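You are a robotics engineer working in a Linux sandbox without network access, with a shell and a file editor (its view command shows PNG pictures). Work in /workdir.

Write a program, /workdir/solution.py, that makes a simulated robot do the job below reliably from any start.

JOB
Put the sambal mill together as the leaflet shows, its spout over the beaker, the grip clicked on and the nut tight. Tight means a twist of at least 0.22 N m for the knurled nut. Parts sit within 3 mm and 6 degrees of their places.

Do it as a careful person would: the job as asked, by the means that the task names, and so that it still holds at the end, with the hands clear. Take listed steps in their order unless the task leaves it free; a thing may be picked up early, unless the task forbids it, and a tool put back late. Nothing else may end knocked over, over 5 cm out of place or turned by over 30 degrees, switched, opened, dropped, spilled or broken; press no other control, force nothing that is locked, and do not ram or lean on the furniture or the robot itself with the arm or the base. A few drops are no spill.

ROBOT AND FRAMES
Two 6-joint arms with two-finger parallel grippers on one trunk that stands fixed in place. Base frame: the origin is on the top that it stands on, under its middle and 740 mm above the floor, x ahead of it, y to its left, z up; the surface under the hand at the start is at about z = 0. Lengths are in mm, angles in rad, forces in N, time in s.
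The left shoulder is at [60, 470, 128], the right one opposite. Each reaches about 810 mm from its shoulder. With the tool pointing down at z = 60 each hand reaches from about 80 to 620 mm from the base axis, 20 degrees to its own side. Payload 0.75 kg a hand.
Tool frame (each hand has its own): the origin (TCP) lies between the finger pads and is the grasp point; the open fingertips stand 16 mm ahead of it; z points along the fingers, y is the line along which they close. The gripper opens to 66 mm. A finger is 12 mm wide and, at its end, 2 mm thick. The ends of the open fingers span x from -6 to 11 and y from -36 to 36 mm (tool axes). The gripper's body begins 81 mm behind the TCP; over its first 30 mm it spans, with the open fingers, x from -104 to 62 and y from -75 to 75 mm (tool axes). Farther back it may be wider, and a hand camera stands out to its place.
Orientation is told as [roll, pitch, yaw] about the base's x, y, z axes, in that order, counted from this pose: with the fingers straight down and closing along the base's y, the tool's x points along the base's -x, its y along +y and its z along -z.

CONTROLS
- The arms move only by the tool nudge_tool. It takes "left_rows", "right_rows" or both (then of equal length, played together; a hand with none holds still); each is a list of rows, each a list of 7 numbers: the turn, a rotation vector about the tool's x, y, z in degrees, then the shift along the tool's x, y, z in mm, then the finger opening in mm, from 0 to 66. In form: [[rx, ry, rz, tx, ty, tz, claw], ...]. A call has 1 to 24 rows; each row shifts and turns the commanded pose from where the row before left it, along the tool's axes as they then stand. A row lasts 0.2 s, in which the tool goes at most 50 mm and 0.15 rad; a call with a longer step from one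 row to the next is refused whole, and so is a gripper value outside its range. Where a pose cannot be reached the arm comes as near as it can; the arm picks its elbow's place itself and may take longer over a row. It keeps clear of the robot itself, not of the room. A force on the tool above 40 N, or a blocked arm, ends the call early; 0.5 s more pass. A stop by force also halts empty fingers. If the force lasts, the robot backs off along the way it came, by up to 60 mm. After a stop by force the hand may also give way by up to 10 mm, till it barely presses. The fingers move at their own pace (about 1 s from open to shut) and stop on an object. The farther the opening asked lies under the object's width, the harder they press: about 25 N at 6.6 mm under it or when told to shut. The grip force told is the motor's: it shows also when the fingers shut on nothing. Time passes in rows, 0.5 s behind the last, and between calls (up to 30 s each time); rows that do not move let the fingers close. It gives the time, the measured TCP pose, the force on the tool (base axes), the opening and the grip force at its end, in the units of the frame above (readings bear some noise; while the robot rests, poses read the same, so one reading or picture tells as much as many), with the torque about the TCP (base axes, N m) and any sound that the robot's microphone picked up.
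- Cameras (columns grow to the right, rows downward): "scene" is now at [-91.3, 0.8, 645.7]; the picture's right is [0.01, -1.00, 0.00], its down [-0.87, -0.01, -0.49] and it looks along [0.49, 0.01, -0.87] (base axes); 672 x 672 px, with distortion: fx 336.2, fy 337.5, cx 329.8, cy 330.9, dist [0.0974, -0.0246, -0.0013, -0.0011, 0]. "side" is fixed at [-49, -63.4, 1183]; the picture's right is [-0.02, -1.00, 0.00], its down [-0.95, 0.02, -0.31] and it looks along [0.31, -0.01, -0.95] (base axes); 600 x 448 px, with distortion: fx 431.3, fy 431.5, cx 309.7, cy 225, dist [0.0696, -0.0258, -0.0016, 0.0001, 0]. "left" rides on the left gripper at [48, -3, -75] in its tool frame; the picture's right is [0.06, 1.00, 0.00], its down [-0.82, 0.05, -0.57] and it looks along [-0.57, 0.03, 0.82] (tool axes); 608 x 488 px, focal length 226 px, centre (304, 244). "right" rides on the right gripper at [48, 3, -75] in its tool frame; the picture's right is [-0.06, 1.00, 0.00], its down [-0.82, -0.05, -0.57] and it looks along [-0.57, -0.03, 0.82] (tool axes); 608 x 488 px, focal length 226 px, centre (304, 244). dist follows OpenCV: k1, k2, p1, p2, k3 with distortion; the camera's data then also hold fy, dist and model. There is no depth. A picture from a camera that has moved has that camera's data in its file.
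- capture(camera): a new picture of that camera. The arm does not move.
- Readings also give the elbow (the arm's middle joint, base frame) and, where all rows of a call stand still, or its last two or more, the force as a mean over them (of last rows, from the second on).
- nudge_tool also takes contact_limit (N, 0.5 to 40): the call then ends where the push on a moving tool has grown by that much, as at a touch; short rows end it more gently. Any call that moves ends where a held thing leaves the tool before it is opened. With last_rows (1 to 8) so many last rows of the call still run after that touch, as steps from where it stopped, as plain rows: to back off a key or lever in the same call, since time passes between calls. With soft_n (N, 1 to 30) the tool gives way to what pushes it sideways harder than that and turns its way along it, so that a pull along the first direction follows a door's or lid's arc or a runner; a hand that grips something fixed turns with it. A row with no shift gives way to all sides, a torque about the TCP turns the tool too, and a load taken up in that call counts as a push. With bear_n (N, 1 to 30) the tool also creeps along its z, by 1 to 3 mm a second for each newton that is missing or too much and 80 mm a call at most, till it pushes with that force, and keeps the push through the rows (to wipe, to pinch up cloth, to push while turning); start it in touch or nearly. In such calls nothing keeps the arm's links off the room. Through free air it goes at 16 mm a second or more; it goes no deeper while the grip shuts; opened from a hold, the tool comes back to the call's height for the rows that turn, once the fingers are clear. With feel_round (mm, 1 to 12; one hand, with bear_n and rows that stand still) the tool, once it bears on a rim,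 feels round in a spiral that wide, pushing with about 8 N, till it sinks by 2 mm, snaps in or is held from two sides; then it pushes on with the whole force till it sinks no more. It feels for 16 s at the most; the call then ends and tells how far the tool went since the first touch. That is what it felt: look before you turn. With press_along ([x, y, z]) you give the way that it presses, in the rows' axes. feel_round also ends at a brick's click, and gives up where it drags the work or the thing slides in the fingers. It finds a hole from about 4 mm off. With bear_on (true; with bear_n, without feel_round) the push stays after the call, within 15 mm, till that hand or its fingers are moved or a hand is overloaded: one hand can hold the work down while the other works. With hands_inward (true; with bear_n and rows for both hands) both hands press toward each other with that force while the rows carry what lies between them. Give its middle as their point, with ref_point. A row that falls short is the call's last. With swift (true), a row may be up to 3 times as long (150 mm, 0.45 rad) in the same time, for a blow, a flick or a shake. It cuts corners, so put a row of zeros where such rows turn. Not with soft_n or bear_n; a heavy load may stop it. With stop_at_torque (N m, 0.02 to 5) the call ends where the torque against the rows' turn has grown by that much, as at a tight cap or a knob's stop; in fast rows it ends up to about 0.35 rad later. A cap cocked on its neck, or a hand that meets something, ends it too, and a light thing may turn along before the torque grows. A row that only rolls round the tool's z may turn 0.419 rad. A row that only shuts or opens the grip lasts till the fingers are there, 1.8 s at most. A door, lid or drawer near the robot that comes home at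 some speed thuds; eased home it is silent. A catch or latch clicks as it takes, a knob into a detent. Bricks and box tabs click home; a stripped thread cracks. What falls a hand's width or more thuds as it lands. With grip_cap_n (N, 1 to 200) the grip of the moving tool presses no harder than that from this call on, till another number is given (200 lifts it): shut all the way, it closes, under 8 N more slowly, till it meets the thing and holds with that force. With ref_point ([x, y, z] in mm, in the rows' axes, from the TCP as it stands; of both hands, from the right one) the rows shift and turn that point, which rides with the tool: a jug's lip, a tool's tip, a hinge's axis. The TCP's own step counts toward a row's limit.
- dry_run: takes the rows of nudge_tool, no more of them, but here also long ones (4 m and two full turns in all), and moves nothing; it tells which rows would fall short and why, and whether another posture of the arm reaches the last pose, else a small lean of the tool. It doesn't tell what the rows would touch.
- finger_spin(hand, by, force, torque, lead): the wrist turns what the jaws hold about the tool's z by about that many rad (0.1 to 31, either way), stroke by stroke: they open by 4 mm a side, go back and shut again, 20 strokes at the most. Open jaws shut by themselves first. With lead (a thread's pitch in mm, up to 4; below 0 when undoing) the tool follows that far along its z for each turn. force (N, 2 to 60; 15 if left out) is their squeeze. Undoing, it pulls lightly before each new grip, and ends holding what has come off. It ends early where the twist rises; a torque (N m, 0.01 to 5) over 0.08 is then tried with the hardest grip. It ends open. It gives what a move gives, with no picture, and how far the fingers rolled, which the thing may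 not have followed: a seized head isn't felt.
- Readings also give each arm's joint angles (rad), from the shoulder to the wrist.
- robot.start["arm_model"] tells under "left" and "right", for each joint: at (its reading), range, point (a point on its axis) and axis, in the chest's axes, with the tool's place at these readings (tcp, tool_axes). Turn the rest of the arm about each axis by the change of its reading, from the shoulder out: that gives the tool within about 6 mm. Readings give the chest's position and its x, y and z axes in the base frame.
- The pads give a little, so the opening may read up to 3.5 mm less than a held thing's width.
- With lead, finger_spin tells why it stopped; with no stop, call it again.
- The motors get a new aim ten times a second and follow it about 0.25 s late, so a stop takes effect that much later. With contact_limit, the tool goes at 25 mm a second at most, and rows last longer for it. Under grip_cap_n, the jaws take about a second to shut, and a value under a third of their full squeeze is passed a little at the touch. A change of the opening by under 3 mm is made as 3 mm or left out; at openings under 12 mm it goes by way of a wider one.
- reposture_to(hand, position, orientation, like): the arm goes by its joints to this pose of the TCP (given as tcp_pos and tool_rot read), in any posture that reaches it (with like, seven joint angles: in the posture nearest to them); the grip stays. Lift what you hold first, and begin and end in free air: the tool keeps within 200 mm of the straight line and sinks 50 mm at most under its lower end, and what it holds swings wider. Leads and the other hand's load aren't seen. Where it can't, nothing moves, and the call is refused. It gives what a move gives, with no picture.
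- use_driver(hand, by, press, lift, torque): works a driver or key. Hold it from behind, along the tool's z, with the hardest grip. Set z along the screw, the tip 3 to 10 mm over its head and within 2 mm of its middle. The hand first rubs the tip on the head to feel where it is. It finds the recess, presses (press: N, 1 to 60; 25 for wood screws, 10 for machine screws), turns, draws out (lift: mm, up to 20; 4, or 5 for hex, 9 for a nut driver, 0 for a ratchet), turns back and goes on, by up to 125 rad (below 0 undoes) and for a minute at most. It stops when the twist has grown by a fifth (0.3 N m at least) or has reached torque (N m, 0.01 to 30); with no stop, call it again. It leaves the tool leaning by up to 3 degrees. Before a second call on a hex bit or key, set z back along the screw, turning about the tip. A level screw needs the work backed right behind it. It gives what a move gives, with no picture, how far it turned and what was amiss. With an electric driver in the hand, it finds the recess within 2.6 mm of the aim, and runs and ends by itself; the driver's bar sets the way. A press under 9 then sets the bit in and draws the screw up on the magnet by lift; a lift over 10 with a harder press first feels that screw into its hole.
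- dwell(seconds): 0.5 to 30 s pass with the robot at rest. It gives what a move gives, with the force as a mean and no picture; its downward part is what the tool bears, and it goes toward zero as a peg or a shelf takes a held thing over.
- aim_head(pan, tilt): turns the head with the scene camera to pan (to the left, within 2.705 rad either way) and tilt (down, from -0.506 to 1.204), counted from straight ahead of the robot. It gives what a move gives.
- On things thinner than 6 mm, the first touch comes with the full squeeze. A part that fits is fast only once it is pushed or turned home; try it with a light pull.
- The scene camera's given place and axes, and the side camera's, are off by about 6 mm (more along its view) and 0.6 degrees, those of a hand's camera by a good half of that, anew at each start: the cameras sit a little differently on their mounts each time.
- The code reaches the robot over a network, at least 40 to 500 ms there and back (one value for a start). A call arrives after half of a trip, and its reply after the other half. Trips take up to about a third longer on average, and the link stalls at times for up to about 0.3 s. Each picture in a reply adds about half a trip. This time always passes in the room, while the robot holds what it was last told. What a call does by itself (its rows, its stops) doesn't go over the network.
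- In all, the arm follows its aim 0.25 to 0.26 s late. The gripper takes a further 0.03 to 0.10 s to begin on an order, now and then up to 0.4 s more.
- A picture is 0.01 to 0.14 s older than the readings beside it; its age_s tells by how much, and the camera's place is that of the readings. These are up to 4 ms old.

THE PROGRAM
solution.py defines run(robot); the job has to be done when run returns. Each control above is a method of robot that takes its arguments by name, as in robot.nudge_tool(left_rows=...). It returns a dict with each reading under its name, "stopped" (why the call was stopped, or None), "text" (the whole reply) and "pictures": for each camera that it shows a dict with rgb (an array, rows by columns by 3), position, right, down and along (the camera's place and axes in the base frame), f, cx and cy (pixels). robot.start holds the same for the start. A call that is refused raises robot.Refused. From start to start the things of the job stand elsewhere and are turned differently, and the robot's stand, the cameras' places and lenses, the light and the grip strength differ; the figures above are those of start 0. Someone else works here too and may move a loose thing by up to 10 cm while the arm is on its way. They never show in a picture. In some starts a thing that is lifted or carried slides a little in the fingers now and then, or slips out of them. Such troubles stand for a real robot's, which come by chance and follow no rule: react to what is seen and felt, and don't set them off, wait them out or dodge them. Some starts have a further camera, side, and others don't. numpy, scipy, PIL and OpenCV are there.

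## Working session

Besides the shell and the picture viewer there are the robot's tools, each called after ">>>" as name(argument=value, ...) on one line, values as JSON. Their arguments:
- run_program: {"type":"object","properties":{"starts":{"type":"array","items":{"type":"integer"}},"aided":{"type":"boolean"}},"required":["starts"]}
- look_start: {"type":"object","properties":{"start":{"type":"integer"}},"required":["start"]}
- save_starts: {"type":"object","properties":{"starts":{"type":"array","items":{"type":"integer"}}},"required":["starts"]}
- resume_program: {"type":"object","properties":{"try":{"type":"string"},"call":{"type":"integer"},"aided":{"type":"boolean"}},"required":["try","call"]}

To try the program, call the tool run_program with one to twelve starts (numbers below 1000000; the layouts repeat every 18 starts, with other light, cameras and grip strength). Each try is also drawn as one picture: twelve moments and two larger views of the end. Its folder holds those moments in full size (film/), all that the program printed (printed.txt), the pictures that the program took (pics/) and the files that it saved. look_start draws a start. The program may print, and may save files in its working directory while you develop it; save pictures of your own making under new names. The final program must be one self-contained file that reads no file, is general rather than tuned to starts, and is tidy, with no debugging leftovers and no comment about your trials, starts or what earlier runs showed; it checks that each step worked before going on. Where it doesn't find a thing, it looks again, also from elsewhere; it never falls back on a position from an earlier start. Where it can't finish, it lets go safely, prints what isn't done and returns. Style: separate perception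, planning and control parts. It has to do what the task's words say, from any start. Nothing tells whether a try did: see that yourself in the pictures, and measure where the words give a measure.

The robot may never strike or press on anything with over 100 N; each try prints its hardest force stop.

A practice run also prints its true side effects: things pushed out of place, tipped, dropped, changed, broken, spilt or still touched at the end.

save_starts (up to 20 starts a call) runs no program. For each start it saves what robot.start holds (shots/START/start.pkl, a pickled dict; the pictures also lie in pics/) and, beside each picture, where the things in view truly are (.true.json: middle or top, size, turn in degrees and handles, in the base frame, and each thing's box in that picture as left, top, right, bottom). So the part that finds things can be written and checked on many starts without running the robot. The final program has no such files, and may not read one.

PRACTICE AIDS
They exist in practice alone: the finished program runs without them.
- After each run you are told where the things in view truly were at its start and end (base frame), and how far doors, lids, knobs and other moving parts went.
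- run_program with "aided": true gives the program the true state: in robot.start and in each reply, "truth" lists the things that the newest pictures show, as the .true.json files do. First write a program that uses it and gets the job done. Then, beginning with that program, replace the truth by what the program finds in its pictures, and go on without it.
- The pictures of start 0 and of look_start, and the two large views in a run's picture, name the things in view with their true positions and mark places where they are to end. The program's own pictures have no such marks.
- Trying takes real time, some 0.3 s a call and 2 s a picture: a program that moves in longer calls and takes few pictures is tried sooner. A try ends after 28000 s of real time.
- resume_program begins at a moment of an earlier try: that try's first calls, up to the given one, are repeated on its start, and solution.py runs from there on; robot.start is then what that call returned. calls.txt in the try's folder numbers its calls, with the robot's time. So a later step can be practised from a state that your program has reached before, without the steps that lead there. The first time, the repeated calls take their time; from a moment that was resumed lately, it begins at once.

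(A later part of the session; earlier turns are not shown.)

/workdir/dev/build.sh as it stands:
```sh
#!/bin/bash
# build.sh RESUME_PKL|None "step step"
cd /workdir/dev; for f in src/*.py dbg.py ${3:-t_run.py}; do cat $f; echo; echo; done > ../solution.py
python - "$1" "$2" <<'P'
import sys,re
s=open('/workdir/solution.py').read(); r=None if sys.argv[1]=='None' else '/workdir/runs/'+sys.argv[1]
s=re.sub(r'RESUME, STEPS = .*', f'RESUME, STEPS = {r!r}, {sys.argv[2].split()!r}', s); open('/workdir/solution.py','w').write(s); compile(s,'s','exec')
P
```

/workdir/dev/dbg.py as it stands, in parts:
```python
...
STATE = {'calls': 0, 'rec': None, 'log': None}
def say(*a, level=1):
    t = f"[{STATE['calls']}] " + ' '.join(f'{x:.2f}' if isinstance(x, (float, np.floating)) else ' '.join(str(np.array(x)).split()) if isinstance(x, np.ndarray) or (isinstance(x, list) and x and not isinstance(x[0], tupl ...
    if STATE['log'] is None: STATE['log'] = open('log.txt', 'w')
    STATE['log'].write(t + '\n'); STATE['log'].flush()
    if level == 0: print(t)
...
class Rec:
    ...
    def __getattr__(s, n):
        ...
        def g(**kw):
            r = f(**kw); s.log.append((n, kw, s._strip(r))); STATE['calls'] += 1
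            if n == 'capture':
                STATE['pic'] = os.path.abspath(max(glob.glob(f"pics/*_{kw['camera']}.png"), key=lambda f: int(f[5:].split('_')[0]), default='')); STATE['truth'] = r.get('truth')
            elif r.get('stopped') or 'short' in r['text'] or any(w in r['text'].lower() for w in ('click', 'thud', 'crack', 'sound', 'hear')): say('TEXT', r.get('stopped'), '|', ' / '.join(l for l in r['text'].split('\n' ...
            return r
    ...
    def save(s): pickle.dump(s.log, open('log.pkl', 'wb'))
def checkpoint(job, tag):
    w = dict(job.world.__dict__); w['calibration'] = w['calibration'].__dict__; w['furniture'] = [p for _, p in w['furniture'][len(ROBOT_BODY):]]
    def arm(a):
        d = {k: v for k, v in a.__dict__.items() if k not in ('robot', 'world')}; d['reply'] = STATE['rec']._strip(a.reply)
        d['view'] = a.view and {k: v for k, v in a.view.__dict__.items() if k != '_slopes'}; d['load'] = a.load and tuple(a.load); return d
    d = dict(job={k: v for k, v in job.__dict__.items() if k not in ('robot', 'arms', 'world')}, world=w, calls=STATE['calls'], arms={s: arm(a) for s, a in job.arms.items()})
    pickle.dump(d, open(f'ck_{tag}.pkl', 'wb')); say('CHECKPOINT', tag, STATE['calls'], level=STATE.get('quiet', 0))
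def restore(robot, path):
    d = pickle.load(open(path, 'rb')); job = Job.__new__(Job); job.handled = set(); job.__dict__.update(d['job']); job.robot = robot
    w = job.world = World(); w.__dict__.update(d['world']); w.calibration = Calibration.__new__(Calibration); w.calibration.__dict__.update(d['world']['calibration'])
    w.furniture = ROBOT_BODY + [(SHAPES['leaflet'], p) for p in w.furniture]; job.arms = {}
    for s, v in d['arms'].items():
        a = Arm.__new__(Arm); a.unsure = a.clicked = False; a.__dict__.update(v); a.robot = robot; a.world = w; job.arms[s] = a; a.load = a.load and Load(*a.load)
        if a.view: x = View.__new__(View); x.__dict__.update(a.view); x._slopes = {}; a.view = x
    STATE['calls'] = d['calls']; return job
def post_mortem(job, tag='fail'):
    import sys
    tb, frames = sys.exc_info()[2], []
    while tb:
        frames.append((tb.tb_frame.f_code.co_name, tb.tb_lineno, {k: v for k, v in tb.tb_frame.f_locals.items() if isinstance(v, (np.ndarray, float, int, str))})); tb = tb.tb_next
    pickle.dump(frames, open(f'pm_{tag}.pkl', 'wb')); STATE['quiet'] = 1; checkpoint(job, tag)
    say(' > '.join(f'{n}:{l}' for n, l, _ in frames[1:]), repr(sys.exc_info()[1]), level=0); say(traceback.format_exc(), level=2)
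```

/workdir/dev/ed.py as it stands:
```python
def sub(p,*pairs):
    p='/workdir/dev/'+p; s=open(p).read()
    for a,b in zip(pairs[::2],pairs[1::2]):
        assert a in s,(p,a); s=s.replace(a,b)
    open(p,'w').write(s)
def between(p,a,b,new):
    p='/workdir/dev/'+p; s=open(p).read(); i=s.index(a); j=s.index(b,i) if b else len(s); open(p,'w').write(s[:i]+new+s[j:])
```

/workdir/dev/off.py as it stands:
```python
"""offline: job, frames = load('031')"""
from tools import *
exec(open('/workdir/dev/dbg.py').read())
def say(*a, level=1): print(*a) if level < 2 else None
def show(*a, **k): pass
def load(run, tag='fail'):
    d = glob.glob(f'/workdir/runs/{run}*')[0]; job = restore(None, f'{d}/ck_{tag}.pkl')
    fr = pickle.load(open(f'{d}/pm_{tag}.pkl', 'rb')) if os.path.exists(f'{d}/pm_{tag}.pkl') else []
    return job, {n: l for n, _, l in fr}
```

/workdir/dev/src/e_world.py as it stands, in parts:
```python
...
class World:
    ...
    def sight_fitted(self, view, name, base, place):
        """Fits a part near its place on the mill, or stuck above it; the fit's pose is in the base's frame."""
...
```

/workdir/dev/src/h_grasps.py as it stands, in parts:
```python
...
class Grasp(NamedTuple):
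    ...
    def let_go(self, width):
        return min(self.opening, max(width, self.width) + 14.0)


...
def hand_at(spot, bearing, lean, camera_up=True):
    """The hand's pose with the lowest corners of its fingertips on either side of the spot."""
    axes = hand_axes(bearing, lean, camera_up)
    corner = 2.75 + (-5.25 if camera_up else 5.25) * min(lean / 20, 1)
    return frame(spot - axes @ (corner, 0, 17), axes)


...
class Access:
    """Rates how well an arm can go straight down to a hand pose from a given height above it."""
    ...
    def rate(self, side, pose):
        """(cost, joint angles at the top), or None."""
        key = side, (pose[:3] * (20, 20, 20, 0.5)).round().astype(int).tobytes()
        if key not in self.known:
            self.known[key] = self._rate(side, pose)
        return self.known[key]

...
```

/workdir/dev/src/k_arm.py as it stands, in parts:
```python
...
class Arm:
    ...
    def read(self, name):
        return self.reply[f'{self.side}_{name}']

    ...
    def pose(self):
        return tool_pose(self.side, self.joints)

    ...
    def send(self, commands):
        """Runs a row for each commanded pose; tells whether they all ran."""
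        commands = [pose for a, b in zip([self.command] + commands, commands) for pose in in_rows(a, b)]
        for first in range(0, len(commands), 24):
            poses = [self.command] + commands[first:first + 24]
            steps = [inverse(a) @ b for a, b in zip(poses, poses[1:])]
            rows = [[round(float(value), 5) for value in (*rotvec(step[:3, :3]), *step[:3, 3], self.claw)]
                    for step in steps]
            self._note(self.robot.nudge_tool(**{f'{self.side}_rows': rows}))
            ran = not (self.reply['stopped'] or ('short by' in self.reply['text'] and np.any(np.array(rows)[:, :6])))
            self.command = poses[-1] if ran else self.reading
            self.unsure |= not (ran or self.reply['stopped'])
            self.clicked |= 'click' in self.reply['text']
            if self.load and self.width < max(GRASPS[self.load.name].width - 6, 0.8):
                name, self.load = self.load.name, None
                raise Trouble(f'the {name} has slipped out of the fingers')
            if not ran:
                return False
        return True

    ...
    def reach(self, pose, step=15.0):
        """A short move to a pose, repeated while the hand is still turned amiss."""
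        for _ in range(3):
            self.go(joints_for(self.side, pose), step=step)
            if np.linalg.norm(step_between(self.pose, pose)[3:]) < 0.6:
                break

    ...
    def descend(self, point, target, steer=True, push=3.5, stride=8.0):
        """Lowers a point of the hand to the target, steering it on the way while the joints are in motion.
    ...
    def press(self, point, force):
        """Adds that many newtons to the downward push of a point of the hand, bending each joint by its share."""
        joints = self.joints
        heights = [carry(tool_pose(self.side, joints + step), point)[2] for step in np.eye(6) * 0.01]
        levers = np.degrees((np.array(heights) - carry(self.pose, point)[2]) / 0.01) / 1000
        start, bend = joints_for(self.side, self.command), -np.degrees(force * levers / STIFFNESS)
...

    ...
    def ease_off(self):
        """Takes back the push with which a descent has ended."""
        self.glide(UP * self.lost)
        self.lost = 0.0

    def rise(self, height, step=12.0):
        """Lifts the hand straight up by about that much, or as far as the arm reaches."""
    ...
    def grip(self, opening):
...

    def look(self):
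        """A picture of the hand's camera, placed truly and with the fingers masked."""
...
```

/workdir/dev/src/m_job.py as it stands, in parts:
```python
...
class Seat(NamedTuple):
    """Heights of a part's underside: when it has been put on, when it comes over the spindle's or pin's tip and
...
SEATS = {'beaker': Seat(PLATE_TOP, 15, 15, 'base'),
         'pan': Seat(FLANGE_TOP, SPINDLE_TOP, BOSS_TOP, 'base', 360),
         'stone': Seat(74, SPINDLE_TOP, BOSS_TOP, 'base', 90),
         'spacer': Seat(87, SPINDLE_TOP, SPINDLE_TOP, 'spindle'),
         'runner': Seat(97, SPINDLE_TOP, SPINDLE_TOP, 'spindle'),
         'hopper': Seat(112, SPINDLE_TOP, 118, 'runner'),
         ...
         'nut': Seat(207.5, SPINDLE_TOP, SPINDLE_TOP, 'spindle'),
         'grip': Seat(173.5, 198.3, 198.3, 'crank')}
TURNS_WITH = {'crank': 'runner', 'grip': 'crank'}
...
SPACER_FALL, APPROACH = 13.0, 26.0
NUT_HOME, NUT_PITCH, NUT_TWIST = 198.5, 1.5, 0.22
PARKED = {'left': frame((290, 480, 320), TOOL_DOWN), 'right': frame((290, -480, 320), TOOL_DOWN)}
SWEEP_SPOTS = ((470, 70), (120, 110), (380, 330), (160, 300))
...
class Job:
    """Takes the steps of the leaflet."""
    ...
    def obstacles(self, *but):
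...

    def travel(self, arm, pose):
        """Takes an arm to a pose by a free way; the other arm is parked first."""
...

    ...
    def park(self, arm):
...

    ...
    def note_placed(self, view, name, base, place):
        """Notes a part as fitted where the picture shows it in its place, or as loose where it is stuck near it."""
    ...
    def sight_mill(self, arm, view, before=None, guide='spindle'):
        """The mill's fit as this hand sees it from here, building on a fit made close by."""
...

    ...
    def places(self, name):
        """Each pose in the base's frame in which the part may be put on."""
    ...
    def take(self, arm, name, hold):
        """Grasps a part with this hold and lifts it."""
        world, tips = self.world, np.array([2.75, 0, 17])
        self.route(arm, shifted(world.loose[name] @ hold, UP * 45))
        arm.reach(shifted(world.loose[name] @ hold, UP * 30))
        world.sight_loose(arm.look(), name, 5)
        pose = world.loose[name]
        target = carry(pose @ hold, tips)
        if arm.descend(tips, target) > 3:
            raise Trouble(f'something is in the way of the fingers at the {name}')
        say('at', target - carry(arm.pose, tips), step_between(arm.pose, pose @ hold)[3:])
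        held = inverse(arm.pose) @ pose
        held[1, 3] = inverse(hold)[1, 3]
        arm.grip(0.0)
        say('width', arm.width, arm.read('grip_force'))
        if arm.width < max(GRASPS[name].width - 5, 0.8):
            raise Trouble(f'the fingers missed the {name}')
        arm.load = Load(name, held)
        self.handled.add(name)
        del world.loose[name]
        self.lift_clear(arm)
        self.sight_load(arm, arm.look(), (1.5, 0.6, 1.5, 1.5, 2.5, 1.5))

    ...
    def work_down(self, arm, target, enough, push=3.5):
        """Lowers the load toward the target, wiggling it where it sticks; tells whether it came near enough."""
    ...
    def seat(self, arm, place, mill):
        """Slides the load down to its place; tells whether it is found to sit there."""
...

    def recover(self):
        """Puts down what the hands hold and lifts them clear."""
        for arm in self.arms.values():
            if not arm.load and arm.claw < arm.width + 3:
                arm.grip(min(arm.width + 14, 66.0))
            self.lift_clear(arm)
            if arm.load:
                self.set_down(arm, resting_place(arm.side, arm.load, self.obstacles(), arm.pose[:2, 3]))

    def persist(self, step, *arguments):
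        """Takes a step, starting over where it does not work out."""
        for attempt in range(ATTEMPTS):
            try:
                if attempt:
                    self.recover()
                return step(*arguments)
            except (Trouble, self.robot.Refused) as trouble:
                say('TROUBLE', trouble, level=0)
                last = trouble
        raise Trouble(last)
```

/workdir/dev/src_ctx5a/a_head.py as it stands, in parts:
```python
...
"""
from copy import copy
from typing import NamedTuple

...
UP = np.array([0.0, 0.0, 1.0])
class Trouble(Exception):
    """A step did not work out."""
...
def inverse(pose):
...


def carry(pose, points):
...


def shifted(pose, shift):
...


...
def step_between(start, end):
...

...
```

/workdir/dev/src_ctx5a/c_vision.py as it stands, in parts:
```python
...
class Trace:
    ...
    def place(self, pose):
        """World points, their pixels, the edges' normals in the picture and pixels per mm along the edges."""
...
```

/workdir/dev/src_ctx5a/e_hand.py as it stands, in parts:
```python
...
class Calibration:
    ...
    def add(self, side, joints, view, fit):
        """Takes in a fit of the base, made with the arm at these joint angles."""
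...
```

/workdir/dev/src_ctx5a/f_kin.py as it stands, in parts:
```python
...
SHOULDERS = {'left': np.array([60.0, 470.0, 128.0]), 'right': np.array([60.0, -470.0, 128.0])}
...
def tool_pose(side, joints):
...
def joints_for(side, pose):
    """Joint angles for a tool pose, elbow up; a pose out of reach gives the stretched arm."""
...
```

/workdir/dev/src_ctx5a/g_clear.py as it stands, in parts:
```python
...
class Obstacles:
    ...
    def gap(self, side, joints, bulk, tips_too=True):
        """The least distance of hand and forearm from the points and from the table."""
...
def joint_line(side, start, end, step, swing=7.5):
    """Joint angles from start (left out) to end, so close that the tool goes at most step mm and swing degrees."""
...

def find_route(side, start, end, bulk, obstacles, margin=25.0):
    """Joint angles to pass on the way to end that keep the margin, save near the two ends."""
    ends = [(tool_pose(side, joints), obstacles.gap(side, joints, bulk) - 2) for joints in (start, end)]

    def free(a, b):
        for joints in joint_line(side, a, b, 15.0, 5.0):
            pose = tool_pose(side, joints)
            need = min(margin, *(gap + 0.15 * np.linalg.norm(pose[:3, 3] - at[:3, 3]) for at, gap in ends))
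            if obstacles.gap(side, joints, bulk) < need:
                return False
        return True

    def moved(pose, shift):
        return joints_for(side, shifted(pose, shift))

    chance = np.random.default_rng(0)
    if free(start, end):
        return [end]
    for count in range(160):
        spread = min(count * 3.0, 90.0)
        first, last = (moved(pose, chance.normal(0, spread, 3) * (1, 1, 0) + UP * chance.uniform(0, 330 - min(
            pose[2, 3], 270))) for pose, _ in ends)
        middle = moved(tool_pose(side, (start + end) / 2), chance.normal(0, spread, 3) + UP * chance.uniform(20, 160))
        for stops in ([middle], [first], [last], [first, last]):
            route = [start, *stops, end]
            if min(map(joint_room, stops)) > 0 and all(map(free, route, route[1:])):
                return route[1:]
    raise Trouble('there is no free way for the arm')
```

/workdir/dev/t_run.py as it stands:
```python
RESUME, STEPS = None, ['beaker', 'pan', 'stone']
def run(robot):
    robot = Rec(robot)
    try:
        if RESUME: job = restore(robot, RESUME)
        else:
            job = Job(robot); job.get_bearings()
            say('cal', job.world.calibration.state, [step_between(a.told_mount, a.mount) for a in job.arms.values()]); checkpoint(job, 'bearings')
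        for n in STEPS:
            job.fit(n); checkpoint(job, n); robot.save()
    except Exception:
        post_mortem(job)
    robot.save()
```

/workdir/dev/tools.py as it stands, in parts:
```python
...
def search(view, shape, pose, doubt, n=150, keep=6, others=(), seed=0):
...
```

View /workdir/v/b.png

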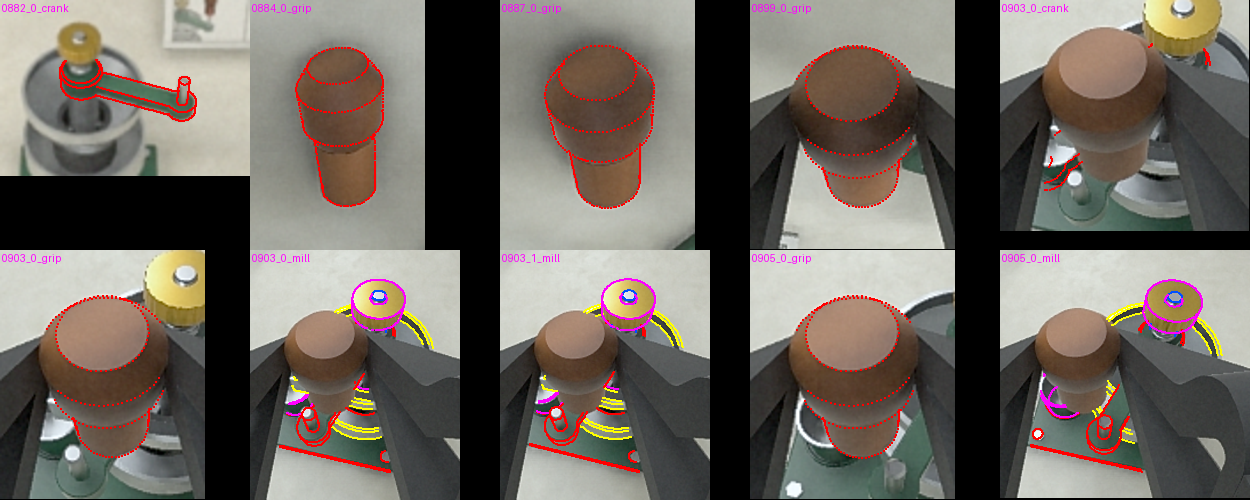

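View /workdir/runs/032_start0/film.png

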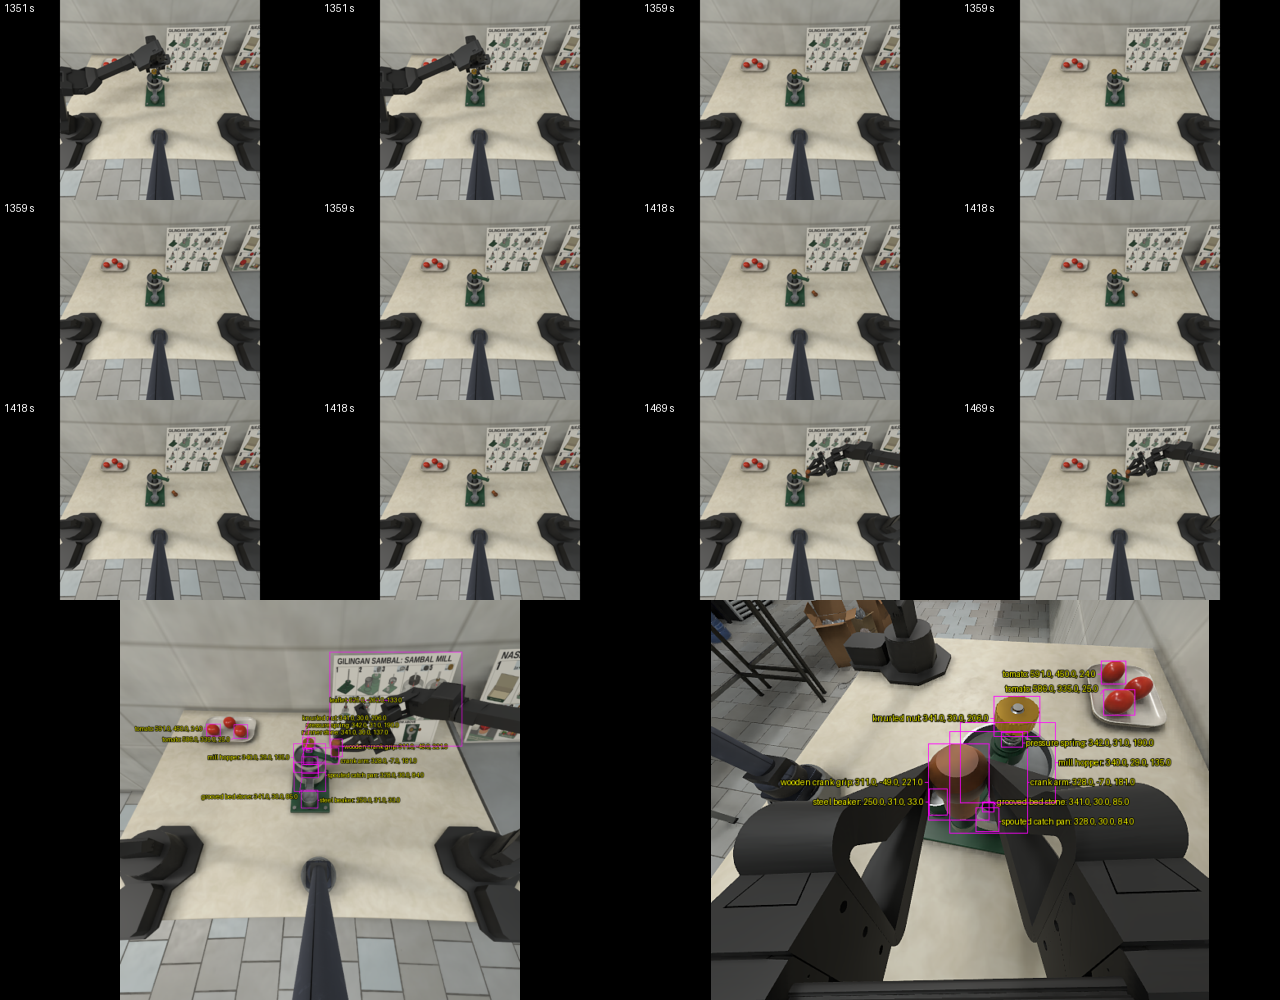

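```bash
cd /workdir/dev; cat > t_nut.py <<'E'
RESUME, STEPS = None, []
def tr(name='nut'):
    t=[x for x in STATE['truth'] or [] if name in x['name']]
    return [(x['centre'],x['yaw'],x['tilt']) for x in t]
def run(robot):
    robot = Rec(robot)
    try:
        job = restore(robot, RESUME); world=job.world; arm=job.arms['right']; seat=SEATS['grip']
        arm.look(); say(tr('grip'),tr('crank arm'),level=0)
        tip=carry(job.mill,np.r_[job.place[:2,3],seat.entry]); origin=arm.load.pose[:3,3]
        say(job.work_down(arm, tip-UP*9, 5),level=0)
        arm.look(); say(tr('grip'),tr('crank arm'),level=0)
        say('left',arm.descend(origin, tip-UP*32,False,5,4.0),level=0)
        arm.look(); say(tr('grip'),tr('crank arm'),level=0); checkpoint(job,'on')
        for k in range(5):
            arm.press(np.array([2.75,0,10]),4.0); v=arm.look(); say(k,arm.clicked,arm.read('contact_force'),(arm.pose@arm.load.pose)[:3,3],tr('grip'),tr('crank arm'),level=0)
            if arm.clicked: break
    except Exception:
        post_mortem(job)
    robot.save()
E
./build.sh 032_start0/ck_tip.pkl "" t_nut.py
```

```text
(no output)
```

>>> resume_program(try="032_start0", call=915, aided=true)

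```text
start 0: the program ran to its end; ended at 1489 s after 16 calls; force stops 0; side effects: none; picture: runs/033_start0/film.png
truly, at the start (base frame, mm): steel beaker middle [452.0, 362.0, 23.0], turned 81.0 degrees; spouted catch pan middle [360.0, 222.0, 14.0], turned 98.0 degrees; grooved bed stone middle [136.0, 192.0, 11.0], turned 44.0 degrees; brass spacer middle [237.0, 312.0, 5.0], turned 137.0 degrees; runner stone middle [242.0, -116.0, 40.0], turned -6.0 degrees; mill hopper middle [394.0, -116.0, 23.0], turned 91.0 degrees; crank arm middle [367.0, -318.0, 18.0], turned -66.0 degrees; pressure spring middle [522.0, 126.0, 9.0], turned -74.0 degrees; knurled nut middle [182.0, -227.0, 8.0], turned -113.0 degrees; wooden crank grip middle [456.0, 21.0, 14.0], turned 23.0 degrees; leaflet middle [625.0, -262.0, 133.0], turned -91.0 degrees
truly, at the end (base frame, mm): steel beaker middle [250.0, 31.0, 33.0], turned 51.0 degrees; spouted catch pan middle [328.0, 30.0, 84.0], turned -90.0 degrees; grooved bed stone middle [341.0, 30.0, 85.0], turned 90.0 degrees; runner stone middle [341.0, 30.0, 137.0], turned 10.0 degrees; mill hopper middle [340.0, 29.0, 135.0], turned 120.0 degrees; crank arm middle [327.0, -7.0, 181.0], turned -111.0 degrees; pressure spring middle [342.0, 30.0, 190.0], turned -101.0 degrees; knurled nut middle [341.0, 30.0, 206.0], turned 16.0 degrees; wooden crank grip middle [311.0, -50.0, 199.0], turned -88.0 degrees; leaflet middle [625.0, -262.0, 133.0], turned -91.0 degrees; tomato middle [591.0, 450.0, 24.0], turned -90.0 degrees; tomato middle [586.0, 335.0, 25.0], turned -10.0 degrees
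[916] [([311.0, -49.0, 221.0], -88.0, 1)] [([328.0, -7.0, 181.0], -110.0, 0)]
[917] True
[918] [([312.0, -49.0, 211.0], -88.0, 1)] [([328.0, -7.0, 181.0], -110.0, 0)]
[925] left 10.37
[926] [([312.0, -49.0, 200.0], -88.0, 1)] [([328.0, -7.0, 181.0], -110.0, 0)]
[926] CHECKPOINT on 926
[928] 0 False [-1.1 -0.5 14.3] [309.28 -49.88 174.32] [([312.0, -50.0, 199.0], -88.0, 1)] [([328.0, -7.0, 181.0], -110.0, 0)]
[930] 1 False [ 0.7 3.7 18.1] [312.37 -53.56 167.06] [([312.0, -50.0, 199.0], -88.0, 0)] [([328.0, -7.0, 181.0], -110.0, 0)]
[931] press:1543 > send:1464 Trouble('the grip has slipped out of the fingers')
```

```bash
cd /workdir/dev; cat >> src/h_grasps.py <<'E'


def plan_press(top, obstacles):
    """The side and the pose in which shut fingers bear on a point from above, in the plane where the arm is stiff."""
    access, choices = Access(obstacles, 0.0, 45, -1.0), []
    for side, shoulder in SHOULDERS.items():
        bearing = np.degrees(np.arctan2(top[1] - shoulder[1], top[0] - shoulder[0]))
        for lean in range(0, 50, 7):
            pose = hand_at(top, bearing, lean, False)
            rating = access.rate(side, shifted(pose, UP * 5))
            choices += [(rating[0] + lean / 25, side, pose)] if rating else []
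    if not choices:
        raise Trouble('neither arm can press on the grip')
    return min(choices, key=lambda choice: choice[0])[1:]
E
python - <<'E'
from ed import *
sub('src/m_job.py','''    def recover(self):''','''    def click_on(self):
        """Presses on the grip with shut fingers, ever harder, till it is heard to click."""
        world, place = self.world, self.world.fitted['grip']
        if any(arm.clicked for arm in self.arms.values()):
            return
        top = carry(world.base @ place, UP * GRIP_TOP)
        side, pose = plan_press(top, self.obstacles())
        arm, tips = self.arms[side], carry(inverse(pose), top)
        arm.claw = 66.0
        self.travel(arm, shifted(pose, UP * 45))
        arm.reach(shifted(pose, UP * 30))
        view = arm.look()
        base = self.sight_mill(arm, view, guide='crank').pose
        fit = world.sight_fitted(view, 'grip', base, place)
        top = carry(base @ (fit.pose if fit.score > 0.4 else place), UP * GRIP_TOP)
        arm.grip(0.0)
        arm.descend(tips, top + UP * 2)
        arm.descend(tips, top - UP * 12, False)
        force = 0.0
        while force < CLICK_FORCE and not arm.clicked and carry(arm.pose, tips)[2] > top[2] - 14:
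            force += 4.0
            ran = arm.press(tips, 4.0)
            say('press', force, arm.read('contact_force'), carry(arm.pose, tips) - top, arm.clicked, level=0)
            if not ran:
                force = 0.0
                break
        arm.press(tips, -force)
        arm.rise(40)
        if not arm.clicked:
            raise Trouble('the grip has not clicked')

    def recover(self):''',
"NUT_HOME, NUT_PITCH, NUT_TWIST = 198.5, 1.5, 0.22","NUT_HOME, NUT_PITCH, NUT_TWIST = 198.5, 1.5, 0.22\nGRIP_TOP, CLICK_FORCE = 48.0, 32.0",
"'grip': Seat(173.5,","'grip': Seat(175.0,")
E
cat > t_nut.py <<'E'
RESUME, STEPS = None, []
def tr(name='nut'):
    t=[x for x in STATE['truth'] or [] if name in x['name']]
    return [(x['centre'],x['yaw'],x['tilt']) for x in t]
def run(robot):
    robot = Rec(robot)
    try:
        job = restore(robot, RESUME); world=job.world; arm=job.arms['right']; seat=SEATS['grip']
        arm.ease_off(); place=world.fitted['grip']=job.places('grip')[0]; job.let_go(arm)
        view = arm.look(); base = job.sight_mill(arm, view).pose; del world.fitted['grip']; job.note_placed(view, 'grip', base, place)
        checkpoint(job,'placed')
        job.click_on()
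        arm.look(); say(tr('grip'),tr('crank arm'),level=0); checkpoint(job,'clicked')
    except Exception:
        post_mortem(job)
    robot.save()
E
./build.sh 033_start0/ck_on.pkl "" t_nut.py
```

```text
(no output)
```

>>> resume_program(try="033_start0", call=926, aided=true)

```text
start 0: the program ran to its end; ended at 1526 s after 28 calls; force stops 0; side effects: none; picture: runs/034_start0/film.png
truly, at the start (base frame, mm): steel beaker middle [452.0, 362.0, 23.0], turned 81.0 degrees; spouted catch pan middle [360.0, 222.0, 14.0], turned 98.0 degrees; grooved bed stone middle [136.0, 192.0, 11.0], turned 44.0 degrees; brass spacer middle [237.0, 312.0, 5.0], turned 137.0 degrees; runner stone middle [242.0, -116.0, 40.0], turned -6.0 degrees; mill hopper middle [394.0, -116.0, 23.0], turned 91.0 degrees; crank arm middle [367.0, -318.0, 18.0], turned -66.0 degrees; pressure spring middle [522.0, 126.0, 9.0], turned -74.0 degrees; knurled nut middle [182.0, -227.0, 8.0], turned -113.0 degrees; wooden crank grip middle [456.0, 21.0, 14.0], turned 23.0 degrees; leaflet middle [625.0, -262.0, 133.0], turned -91.0 degrees
truly, at the end (base frame, mm): steel beaker middle [250.0, 31.0, 33.0], turned 51.0 degrees; spouted catch pan middle [328.0, 30.0, 84.0], turned -90.0 degrees; grooved bed stone middle [341.0, 30.0, 85.0], turned 90.0 degrees; runner stone middle [341.0, 30.0, 137.0], turned 10.0 degrees; mill hopper middle [340.0, 29.0, 135.0], turned 121.0 degrees; crank arm middle [327.0, -7.0, 181.0], turned -110.0 degrees; pressure spring middle [342.0, 30.0, 190.0], turned -101.0 degrees; knurled nut middle [341.0, 30.0, 206.0], turned 17.0 degrees; wooden crank grip middle [312.0, -50.0, 199.0], turned -88.0 degrees; leaflet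 middle [625.0, -262.0, 133.0], turned -91.0 degrees; tomato middle [591.0, 450.0, 24.0], turned -90.0 degrees; tomato middle [586.0, 335.0, 25.0], turned -10.0 degrees
[931] CHECKPOINT placed 931
[945] press 4.00 [ 3.6 7.8 11.8] [-0.3 0. -1.95] False
[946] press 8.00 [-2.1 -2.7 7.2] [-1.6 -1.74 -2.09] False
[947] press 12.00 [ 1.7 4.9 16.9] [-1.74 -1.76 -2.37] False
[948] press 16.00 [ 2.8 6.2 17.9] [-1.87 -1.79 -3.05] False
[949] press 20.00 [ 5.4 11. 25. ] [-1.87 -1.69 -3.15] False
[950] press 24.00 [ 8.1 14.8 30.3] [-1.87 -1.69 -3.25] False
[951] press 28.00 [ 4.5 7.9 29.1] [-1.97 -1.79 -3.35] False
[952] press 32.00 [ 3.7 8.2 29.9] [-1.97 -1.79 -3.45] False
[954] click_on:2048 Trouble('the grip has not clicked')
```

```bash
cd /workdir/dev; python - <<'E'
import pickle,numpy as np
for r in ('033','034'):
    L=pickle.load(open(f'/workdir/runs/{r}_start0/log.pkl','rb'))
    for i,(n,kw,rep) in enumerate(L):
        ex=[l for l in rep['text'].split('\n') if not l.startswith(('left_','right_','chest','head','time')) and n!='capture']
        g=[ (x['centre'],x['size'],x.get('tilt')) for x in rep.get('truth') or [] if 'grip' in x['name']]
        if i<17 or r=='034' and i>14: print(r,i,n,rep.get('right_tcp_pos'),rep.get('right_contact_force'),rep.get('right_gripper_width'),str(ex)[:100],g if n=='capture' else '')
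print([x for x in L[-3][2].get('truth',[]) if 'grip' in x['name']], L[-1][2].keys())
E
```

```text
033 0 start [311.2, -54.9, 230.3] [0.5, -2.0, 7.5] 28.5 ['taken'] 
033 1 capture None None None [] [([311.0, -49.0, 221.0], [30.0, 30.0, 48.0], 1)]
033 2 nudge_tool [311.7, -54.7, 220.3] [3.2, 2.0, -1.2] 28.5 ["right joints allow a turn about the tool's z of: [1.571, -4.363]"] 
033 3 capture None None None [] [([312.0, -49.0, 211.0], [30.0, 30.0, 48.0], 1)]
033 4 nudge_tool [311.2, -54.8, 218.8] [4.5, 2.9, 1.8] 28.5 ["right joints allow a turn about the tool's z of: [1.571, -4.363]"] 
033 5 nudge_tool [311.0, -55.2, 216.7] [1.9, 1.5, 2.5] 28.5 ["right joints allow a turn about the tool's z of: [1.571, -4.363]"] 
033 6 nudge_tool [311.0, -55.2, 214.2] [1.4, -0.4, 3.3] 28.5 ["right joints allow a turn about the tool's z of: [1.571, -4.363]"] 
033 7 nudge_tool [311.1, -55.3, 210.1] [2.0, -1.3, 4.6] 28.5 ["right joints allow a turn about the tool's z of: [1.571, -4.363]"] 
033 8 nudge_tool [311.1, -55.3, 209.8] [1.5, -2.5, 5.8] 28.5 ["right joints allow a turn about the tool's z of: [1.571, -4.363]"] 
033 9 nudge_tool [310.8, -55.0, 209.4] [2.2, -1.2, 8.7] 28.5 ["right joints allow a turn about the tool's z of: [1.571, -4.363]"] 
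033 10 nudge_tool [310.8, -54.9, 209.1] [0.2, -3.9, 11.1] 28.5 ["right joints allow a turn about the tool's z of: [1.745, -4.363]"] 
033 11 capture None None None [] [([312.0, -49.0, 200.0], [30.0, 30.0, 48.0], 1)]
033 12 nudge_tool [311.0, -55.5, 207.8] [-1.1, -0.5, 14.3] 28.5 ["right joints allow a turn about the tool's z of: [1.745, -4.363]", 'heard: snap'] 
033 13 capture None None None [] [([312.0, -50.0, 199.0], [30.0, 30.0, 48.0], 1)]
033 14 nudge_tool [312.7, -58.1, 201.3] [0.7, 3.7, 18.1] 28.5 ["right joints allow a turn about the tool's z of: [1.745, -4.363]"] 
033 15 capture None None None [] [([312.0, -50.0, 199.0], [30.0, 30.0, 48.0], 0)]
033 16 nudge_tool [311.1, -74.4, 158.0] [0.0, 0.6, 0.5] 0.0 ["right joints allow a turn about the tool's z of: [1.745, -4.363]", 'stopped in row 3 (right hand): 
034 0 start [311.3, -55.2, 209.3] [0.1, -4.0, 11.8] 28.5 ['taken'] 
034 1 nudge_tool [311.3, -55.4, 209.7] [-2.1, -2.4, 0.6] 28.5 ["right joints allow a turn about the tool's z of: [1.571, -4.363]"] 
034 2 nudge_tool [310.7, -56.0, 207.4] [-3.4, -3.2, 0.3] 43.5 ["right joints allow a turn about the tool's z of: [1.571, -4.363]"] 
034 3 nudge_tool [311.3, -55.2, 246.3] [0.7, 1.3, -6.1] 43.5 ["right joints allow a turn about the tool's z of: [1.396, -4.538]"] 
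034 4 nudge_tool [311.6, -54.7, 259.6] [0.9, -0.1, -5.6] 43.5 ["right joints allow a turn about the tool's z of: [1.396, -4.538]"] 
034 5 capture None None None [] [([312.0, -50.0, 200.0], [30.0, 30.0, 48.0], 0)]
034 6 nudge_tool [312.2, -43.3, 286.0] [0.8, 3.3, 0.9] 65.9 ["right joints allow a turn about the tool's z of: [2.967, -2.967]"] 
034 7 nudge_tool [311.2, -43.1, 270.3] [-0.4, -0.6, -4.1] 65.9 ["right joints allow a turn about the tool's z of: [2.967, -2.967]"] 
034 8 capture None None None [] [([312.0, -50.0, 200.0], [30.0, 30.0, 48.0], 0)]
034 9 nudge_tool [311.2, -43.0, 270.8] [2.9, 6.4, 2.7] 0.0 ["right joints allow a turn about the tool's z of: [2.967, -2.967]"] 
034 10 nudge_tool [311.8, -42.0, 260.8] [7.8, 11.3, 5.6] 0.0 ["right joints allow a turn about the tool's z of: [2.967, -2.967]"] 
034 11 nudge_tool [311.5, -42.4, 256.0] [7.7, 10.9, 5.1] 0.0 ["right joints allow a turn about the tool's z of: [2.967, -2.967]"] 
034 12 nudge_tool [310.5, -42.3, 254.3] [6.9, 11.3, 4.8] 0.0 ["right joints allow a turn about the tool's z of: [2.967, -2.967]"] 
034 13 nudge_tool [309.8, -42.1, 253.6] [6.7, 9.6, 4.7] 0.0 ["right joints allow a turn about the tool's z of: [2.967, -2.967]"] 
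034 14 nudge_tool [309.7, -41.7, 249.8] [7.1, 8.9, 4.8] 0.0 ["right joints allow a turn about the tool's z of: [2.967, -2.967]"] 
034 15 nudge_tool [310.0, -41.8, 247.7] [5.8, 10.1, 4.9] 0.0 ["right joints allow a turn about the tool's z of: [2.967, -2.967]"] 
034 16 nudge_tool [309.8, -41.9, 244.1] [6.1, 12.3, 5.5] 0.0 ["right joints allow a turn about the tool's z of: [2.967, -2.967]"] 
034 17 nudge_tool [309.8, -41.9, 244.0] [4.7, 9.7, 7.1] 0.0 ["right joints allow a turn about the tool's z of: [2.967, -2.967]"] 
034 18 nudge_tool [309.8, -42.0, 244.0] [3.1, 8.1, 9.2] 0.0 ["right joints allow a turn about the tool's z of: [2.967, -2.967]"] 
034 19 nudge_tool [309.5, -42.4, 243.7] [3.6, 7.8, 11.8] 0.0 ["right joints allow a turn about the tool's z of: [2.967, -2.967]"] 
034 20 nudge_tool [308.3, -44.0, 243.5] [-2.1, -2.7, 7.2] 0.0 ["right joints allow a turn about the tool's z of: [2.967, -2.967]"] 
034 21 nudge_tool [308.2, -44.0, 243.2] [1.7, 4.9, 16.9] 0.0 ["right joints allow a turn about the tool's z of: [2.967, -2.967]"] 
034 22 nudge_tool [308.1, -44.0, 242.5] [2.8, 6.2, 17.9] 0.0 ["right joints allow a turn about the tool's z of: [2.967, -2.967]", 'heard: snap'] 
034 23 nudge_tool [308.1, -43.9, 242.4] [5.4, 11.0, 25.0] 0.0 ["right joints allow a turn about the tool's z of: [2.967, -2.967]"] 
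034 24 nudge_tool [308.1, -43.9, 242.3] [8.1, 14.8, 30.3] 0.0 ["right joints allow a turn about the tool's z of: [2.967, -2.967]"] 
034 25 nudge_tool [308.0, -44.0, 242.2] [4.5, 7.9, 29.1] 0.0 ["right joints allow a turn about the tool's z of: [2.967, -2.967]"] 
034 26 nudge_tool [308.0, -44.0, 242.1] [3.7, 8.2, 29.9] 0.0 ["right joints allow a turn about the tool's z of: [2.967, -2.967]"] 
034 27 nudge_tool [308.6, -43.7, 242.9] [-2.6, -5.7, -1.0] 0.0 ["right joints allow a turn about the tool's z of: [2.967, -2.967]"] 
034 28 nudge_tool [308.0, -45.2, 279.9] [-6.4, -9.5, -7.2] 0.0 ["right joints allow a turn about the tool's z of: [2.967, -2.967]"] 
[{'name': 'wooden crank grip', 'centre': [311.0, -51.0, 199.0], 'size': [30.0, 30.0, 48.0], 'yaw': -88.0, 'tilt': 2, 'foot_top_z': [174.0, 224.0]}] dict_keys(['stopped', 'text', 'time_s', 'left_tcp_pos', 'left_tool_rot', 'left_contact_force', 'left_torque', 'left_gripper_width', 'left_grip_force', 'left_joint angles', 'left_elbow', 'right_tcp_pos', 'right_tool_rot', 'right_contact_force', 'right_torque', 'right_gripper_width', 'right_grip_force', 'right_joint angles', 'right_elbow', "right joints allow a turn about the tool's z of", 'chest position', 'chest axes', 'head pan, tilt', 'truth', 'pictures'])
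```

```bash
cd /workdir/dev; python - <<'E'
from ed import *
sub('src/k_arm.py',"self.clicked |= 'click' in self.reply['text']","self.clicked |= bool(re.search('heard:.*(click|snap)', self.reply['text']))")
sub('src/a_head.py',"from copy import copy\n","import re\nfrom copy import copy\nfrom functools import partial\n")
between('src/g_clear.py','def find_route','',' '*0+'''def find_route(side, start, end, bulk, obstacles):
    """Joint angles to pass on the way to end that keep a margin, which grows from what the two ends allow."""
    ends = [(tool_pose(side, joints), obstacles.gap(side, joints, bulk) - 2) for joints in (start, end)]

    def free(a, b):
        for joints in joint_line(side, a, b, 15.0, 5.0):
            pose = tool_pose(side, joints)
            need = min(margin, *(gap + growth * np.linalg.norm(pose[:3, 3] - at[:3, 3]) for at, gap in ends))
            if obstacles.gap(side, joints, bulk) < need:
                return False
        return True

    def moved(pose, shift):
        return joints_for(side, shifted(pose, shift))

    chance = np.random.default_rng(0)
    for margin, growth in ((25.0, 0.15), (16.0, 0.06), (9.0, 0.02)):
        if free(start, end):
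            return [end]
        for count in range(160):
            spread = min(count * 3.0, 110.0)
            first, last = (moved(pose, chance.normal(0, spread, 3) * (1, 1, 0) + UP * chance.uniform(0, 330 - min(
                pose[2, 3], 270))) for pose, _ in ends)
            middle = moved(tool_pose(side, (start + end) / 2), chance.normal(0, spread, 3) + UP * chance.uniform(20, 160))
            for stops in ([middle], [first], [last], [first, last]):
                route = [start, *stops, end]
                if min(map(joint_room, stops)) > 0 and all(map(free, route, route[1:])):
                    return route[1:]
    raise Trouble('there is no free way for the arm')
''')
sub('src/m_job.py',"""        self.handled.add(name)
""","""        self.handled.add(name)
        for either in self.arms.values():
            either.clicked = False
""","say('press', force, arm.read('contact_force'), carry(arm.pose, tips) - top, arm.clicked, level=0)","say('press', force, arm.read('contact_force'), carry(arm.pose, tips) - top, arm.clicked)",
"""                say('TROUBLE', trouble, level=0)
""","""                say('TROUBLE', trouble, level=0)
                post_mortem(self, f't{STATE["calls"]}', False)  # DEV
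""")
open('src/m_job.py','a').write('''
    def withdraw(self):
        """Lets go of everything, as gently as can be, and parks both arms."""
        for step in (self.recover, *(partial(self.retire, arm) for arm in self.arms.values())):
            try:
                step()
            except (Trouble, self.robot.Refused) as trouble:
                print(f'While withdrawing: {trouble}.')

    def retire(self, arm):
        if arm.load:
            self.let_go(arm)
        self.park(arm)

    def steps(self):
        """The leaflet's steps in their order, by name."""
        steps = {'find the base': self.get_bearings}
        for name in SEATS:
            steps[f'fit the {name}'] = partial(self.fit, name)
            if name == 'nut':
                steps['tighten the nut'] = self.tighten
        return {**steps, 'click the grip on': self.click_on}


def run(robot):
    job = Job(robot)
    left = job.steps()
    try:
        for name, step in list(left.items()):
            job.persist(step)
            del left[name]
        print('The mill is put together.')
    except Trouble as trouble:
        print(f'Stopped because {trouble}. Not done: {", ".join(left)}.')
    job.withdraw()
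''')
sub('src/m_job.py',"def persist(self, step, *arguments):","def persist(self, step):","return step(*arguments)","return step()")
sub('dbg.py',"def post_mortem(job, tag='fail'):","def post_mortem(job, tag='fail', loud=True):","repr(sys.exc_info()[1]), level=0)","repr(sys.exc_info()[1]), level=0 if loud else 1)",
"('click', 'thud', 'crack', 'sound', 'hear')","('heard',)","if not l.startswith(('left_', 'right_', 'chest', 'head', 'time'))","if not l.startswith(('left', 'right', 'chest', 'head ', 'time'))")
open('t_run.py','w').write('''RESUME, STEPS = None, []
def run(robot):
    robot = Rec(robot); STATE['quiet'] = 1; job = None
    try:
        job = restore(robot, RESUME) if RESUME else Job(robot)
        steps = list(job.steps().items()); tags = [n.split()[0] if n.split()[0] != 'fit' else n.split()[-1] for n, _ in steps]
        first = tags.index(STEPS[0]) if STEPS else 0; last = tags.index(STEPS[-1]) if len(STEPS) > 1 else len(tags)
        if RESUME and any(a.load for a in job.arms.values()) or RESUME and '/ck_t' in RESUME and 'tighten' not in RESUME: job.recover()
        done = []
        for tag, (name, step) in list(zip(tags, steps))[first:last + 1]:
            job.persist(step); checkpoint(job, tag); robot.save(); done.append(f"{tag}@{STATE['calls']}")
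            if tag == 'find': say('cal', job.world.calibration.state, [step_between(a.told_mount, a.mount) for a in job.arms.values()])
        job.withdraw()
    except Exception:
        post_mortem(job)
    print(' '.join(done)); robot.save()
''')
E
./build.sh None ""
```

```text
(no output)
```

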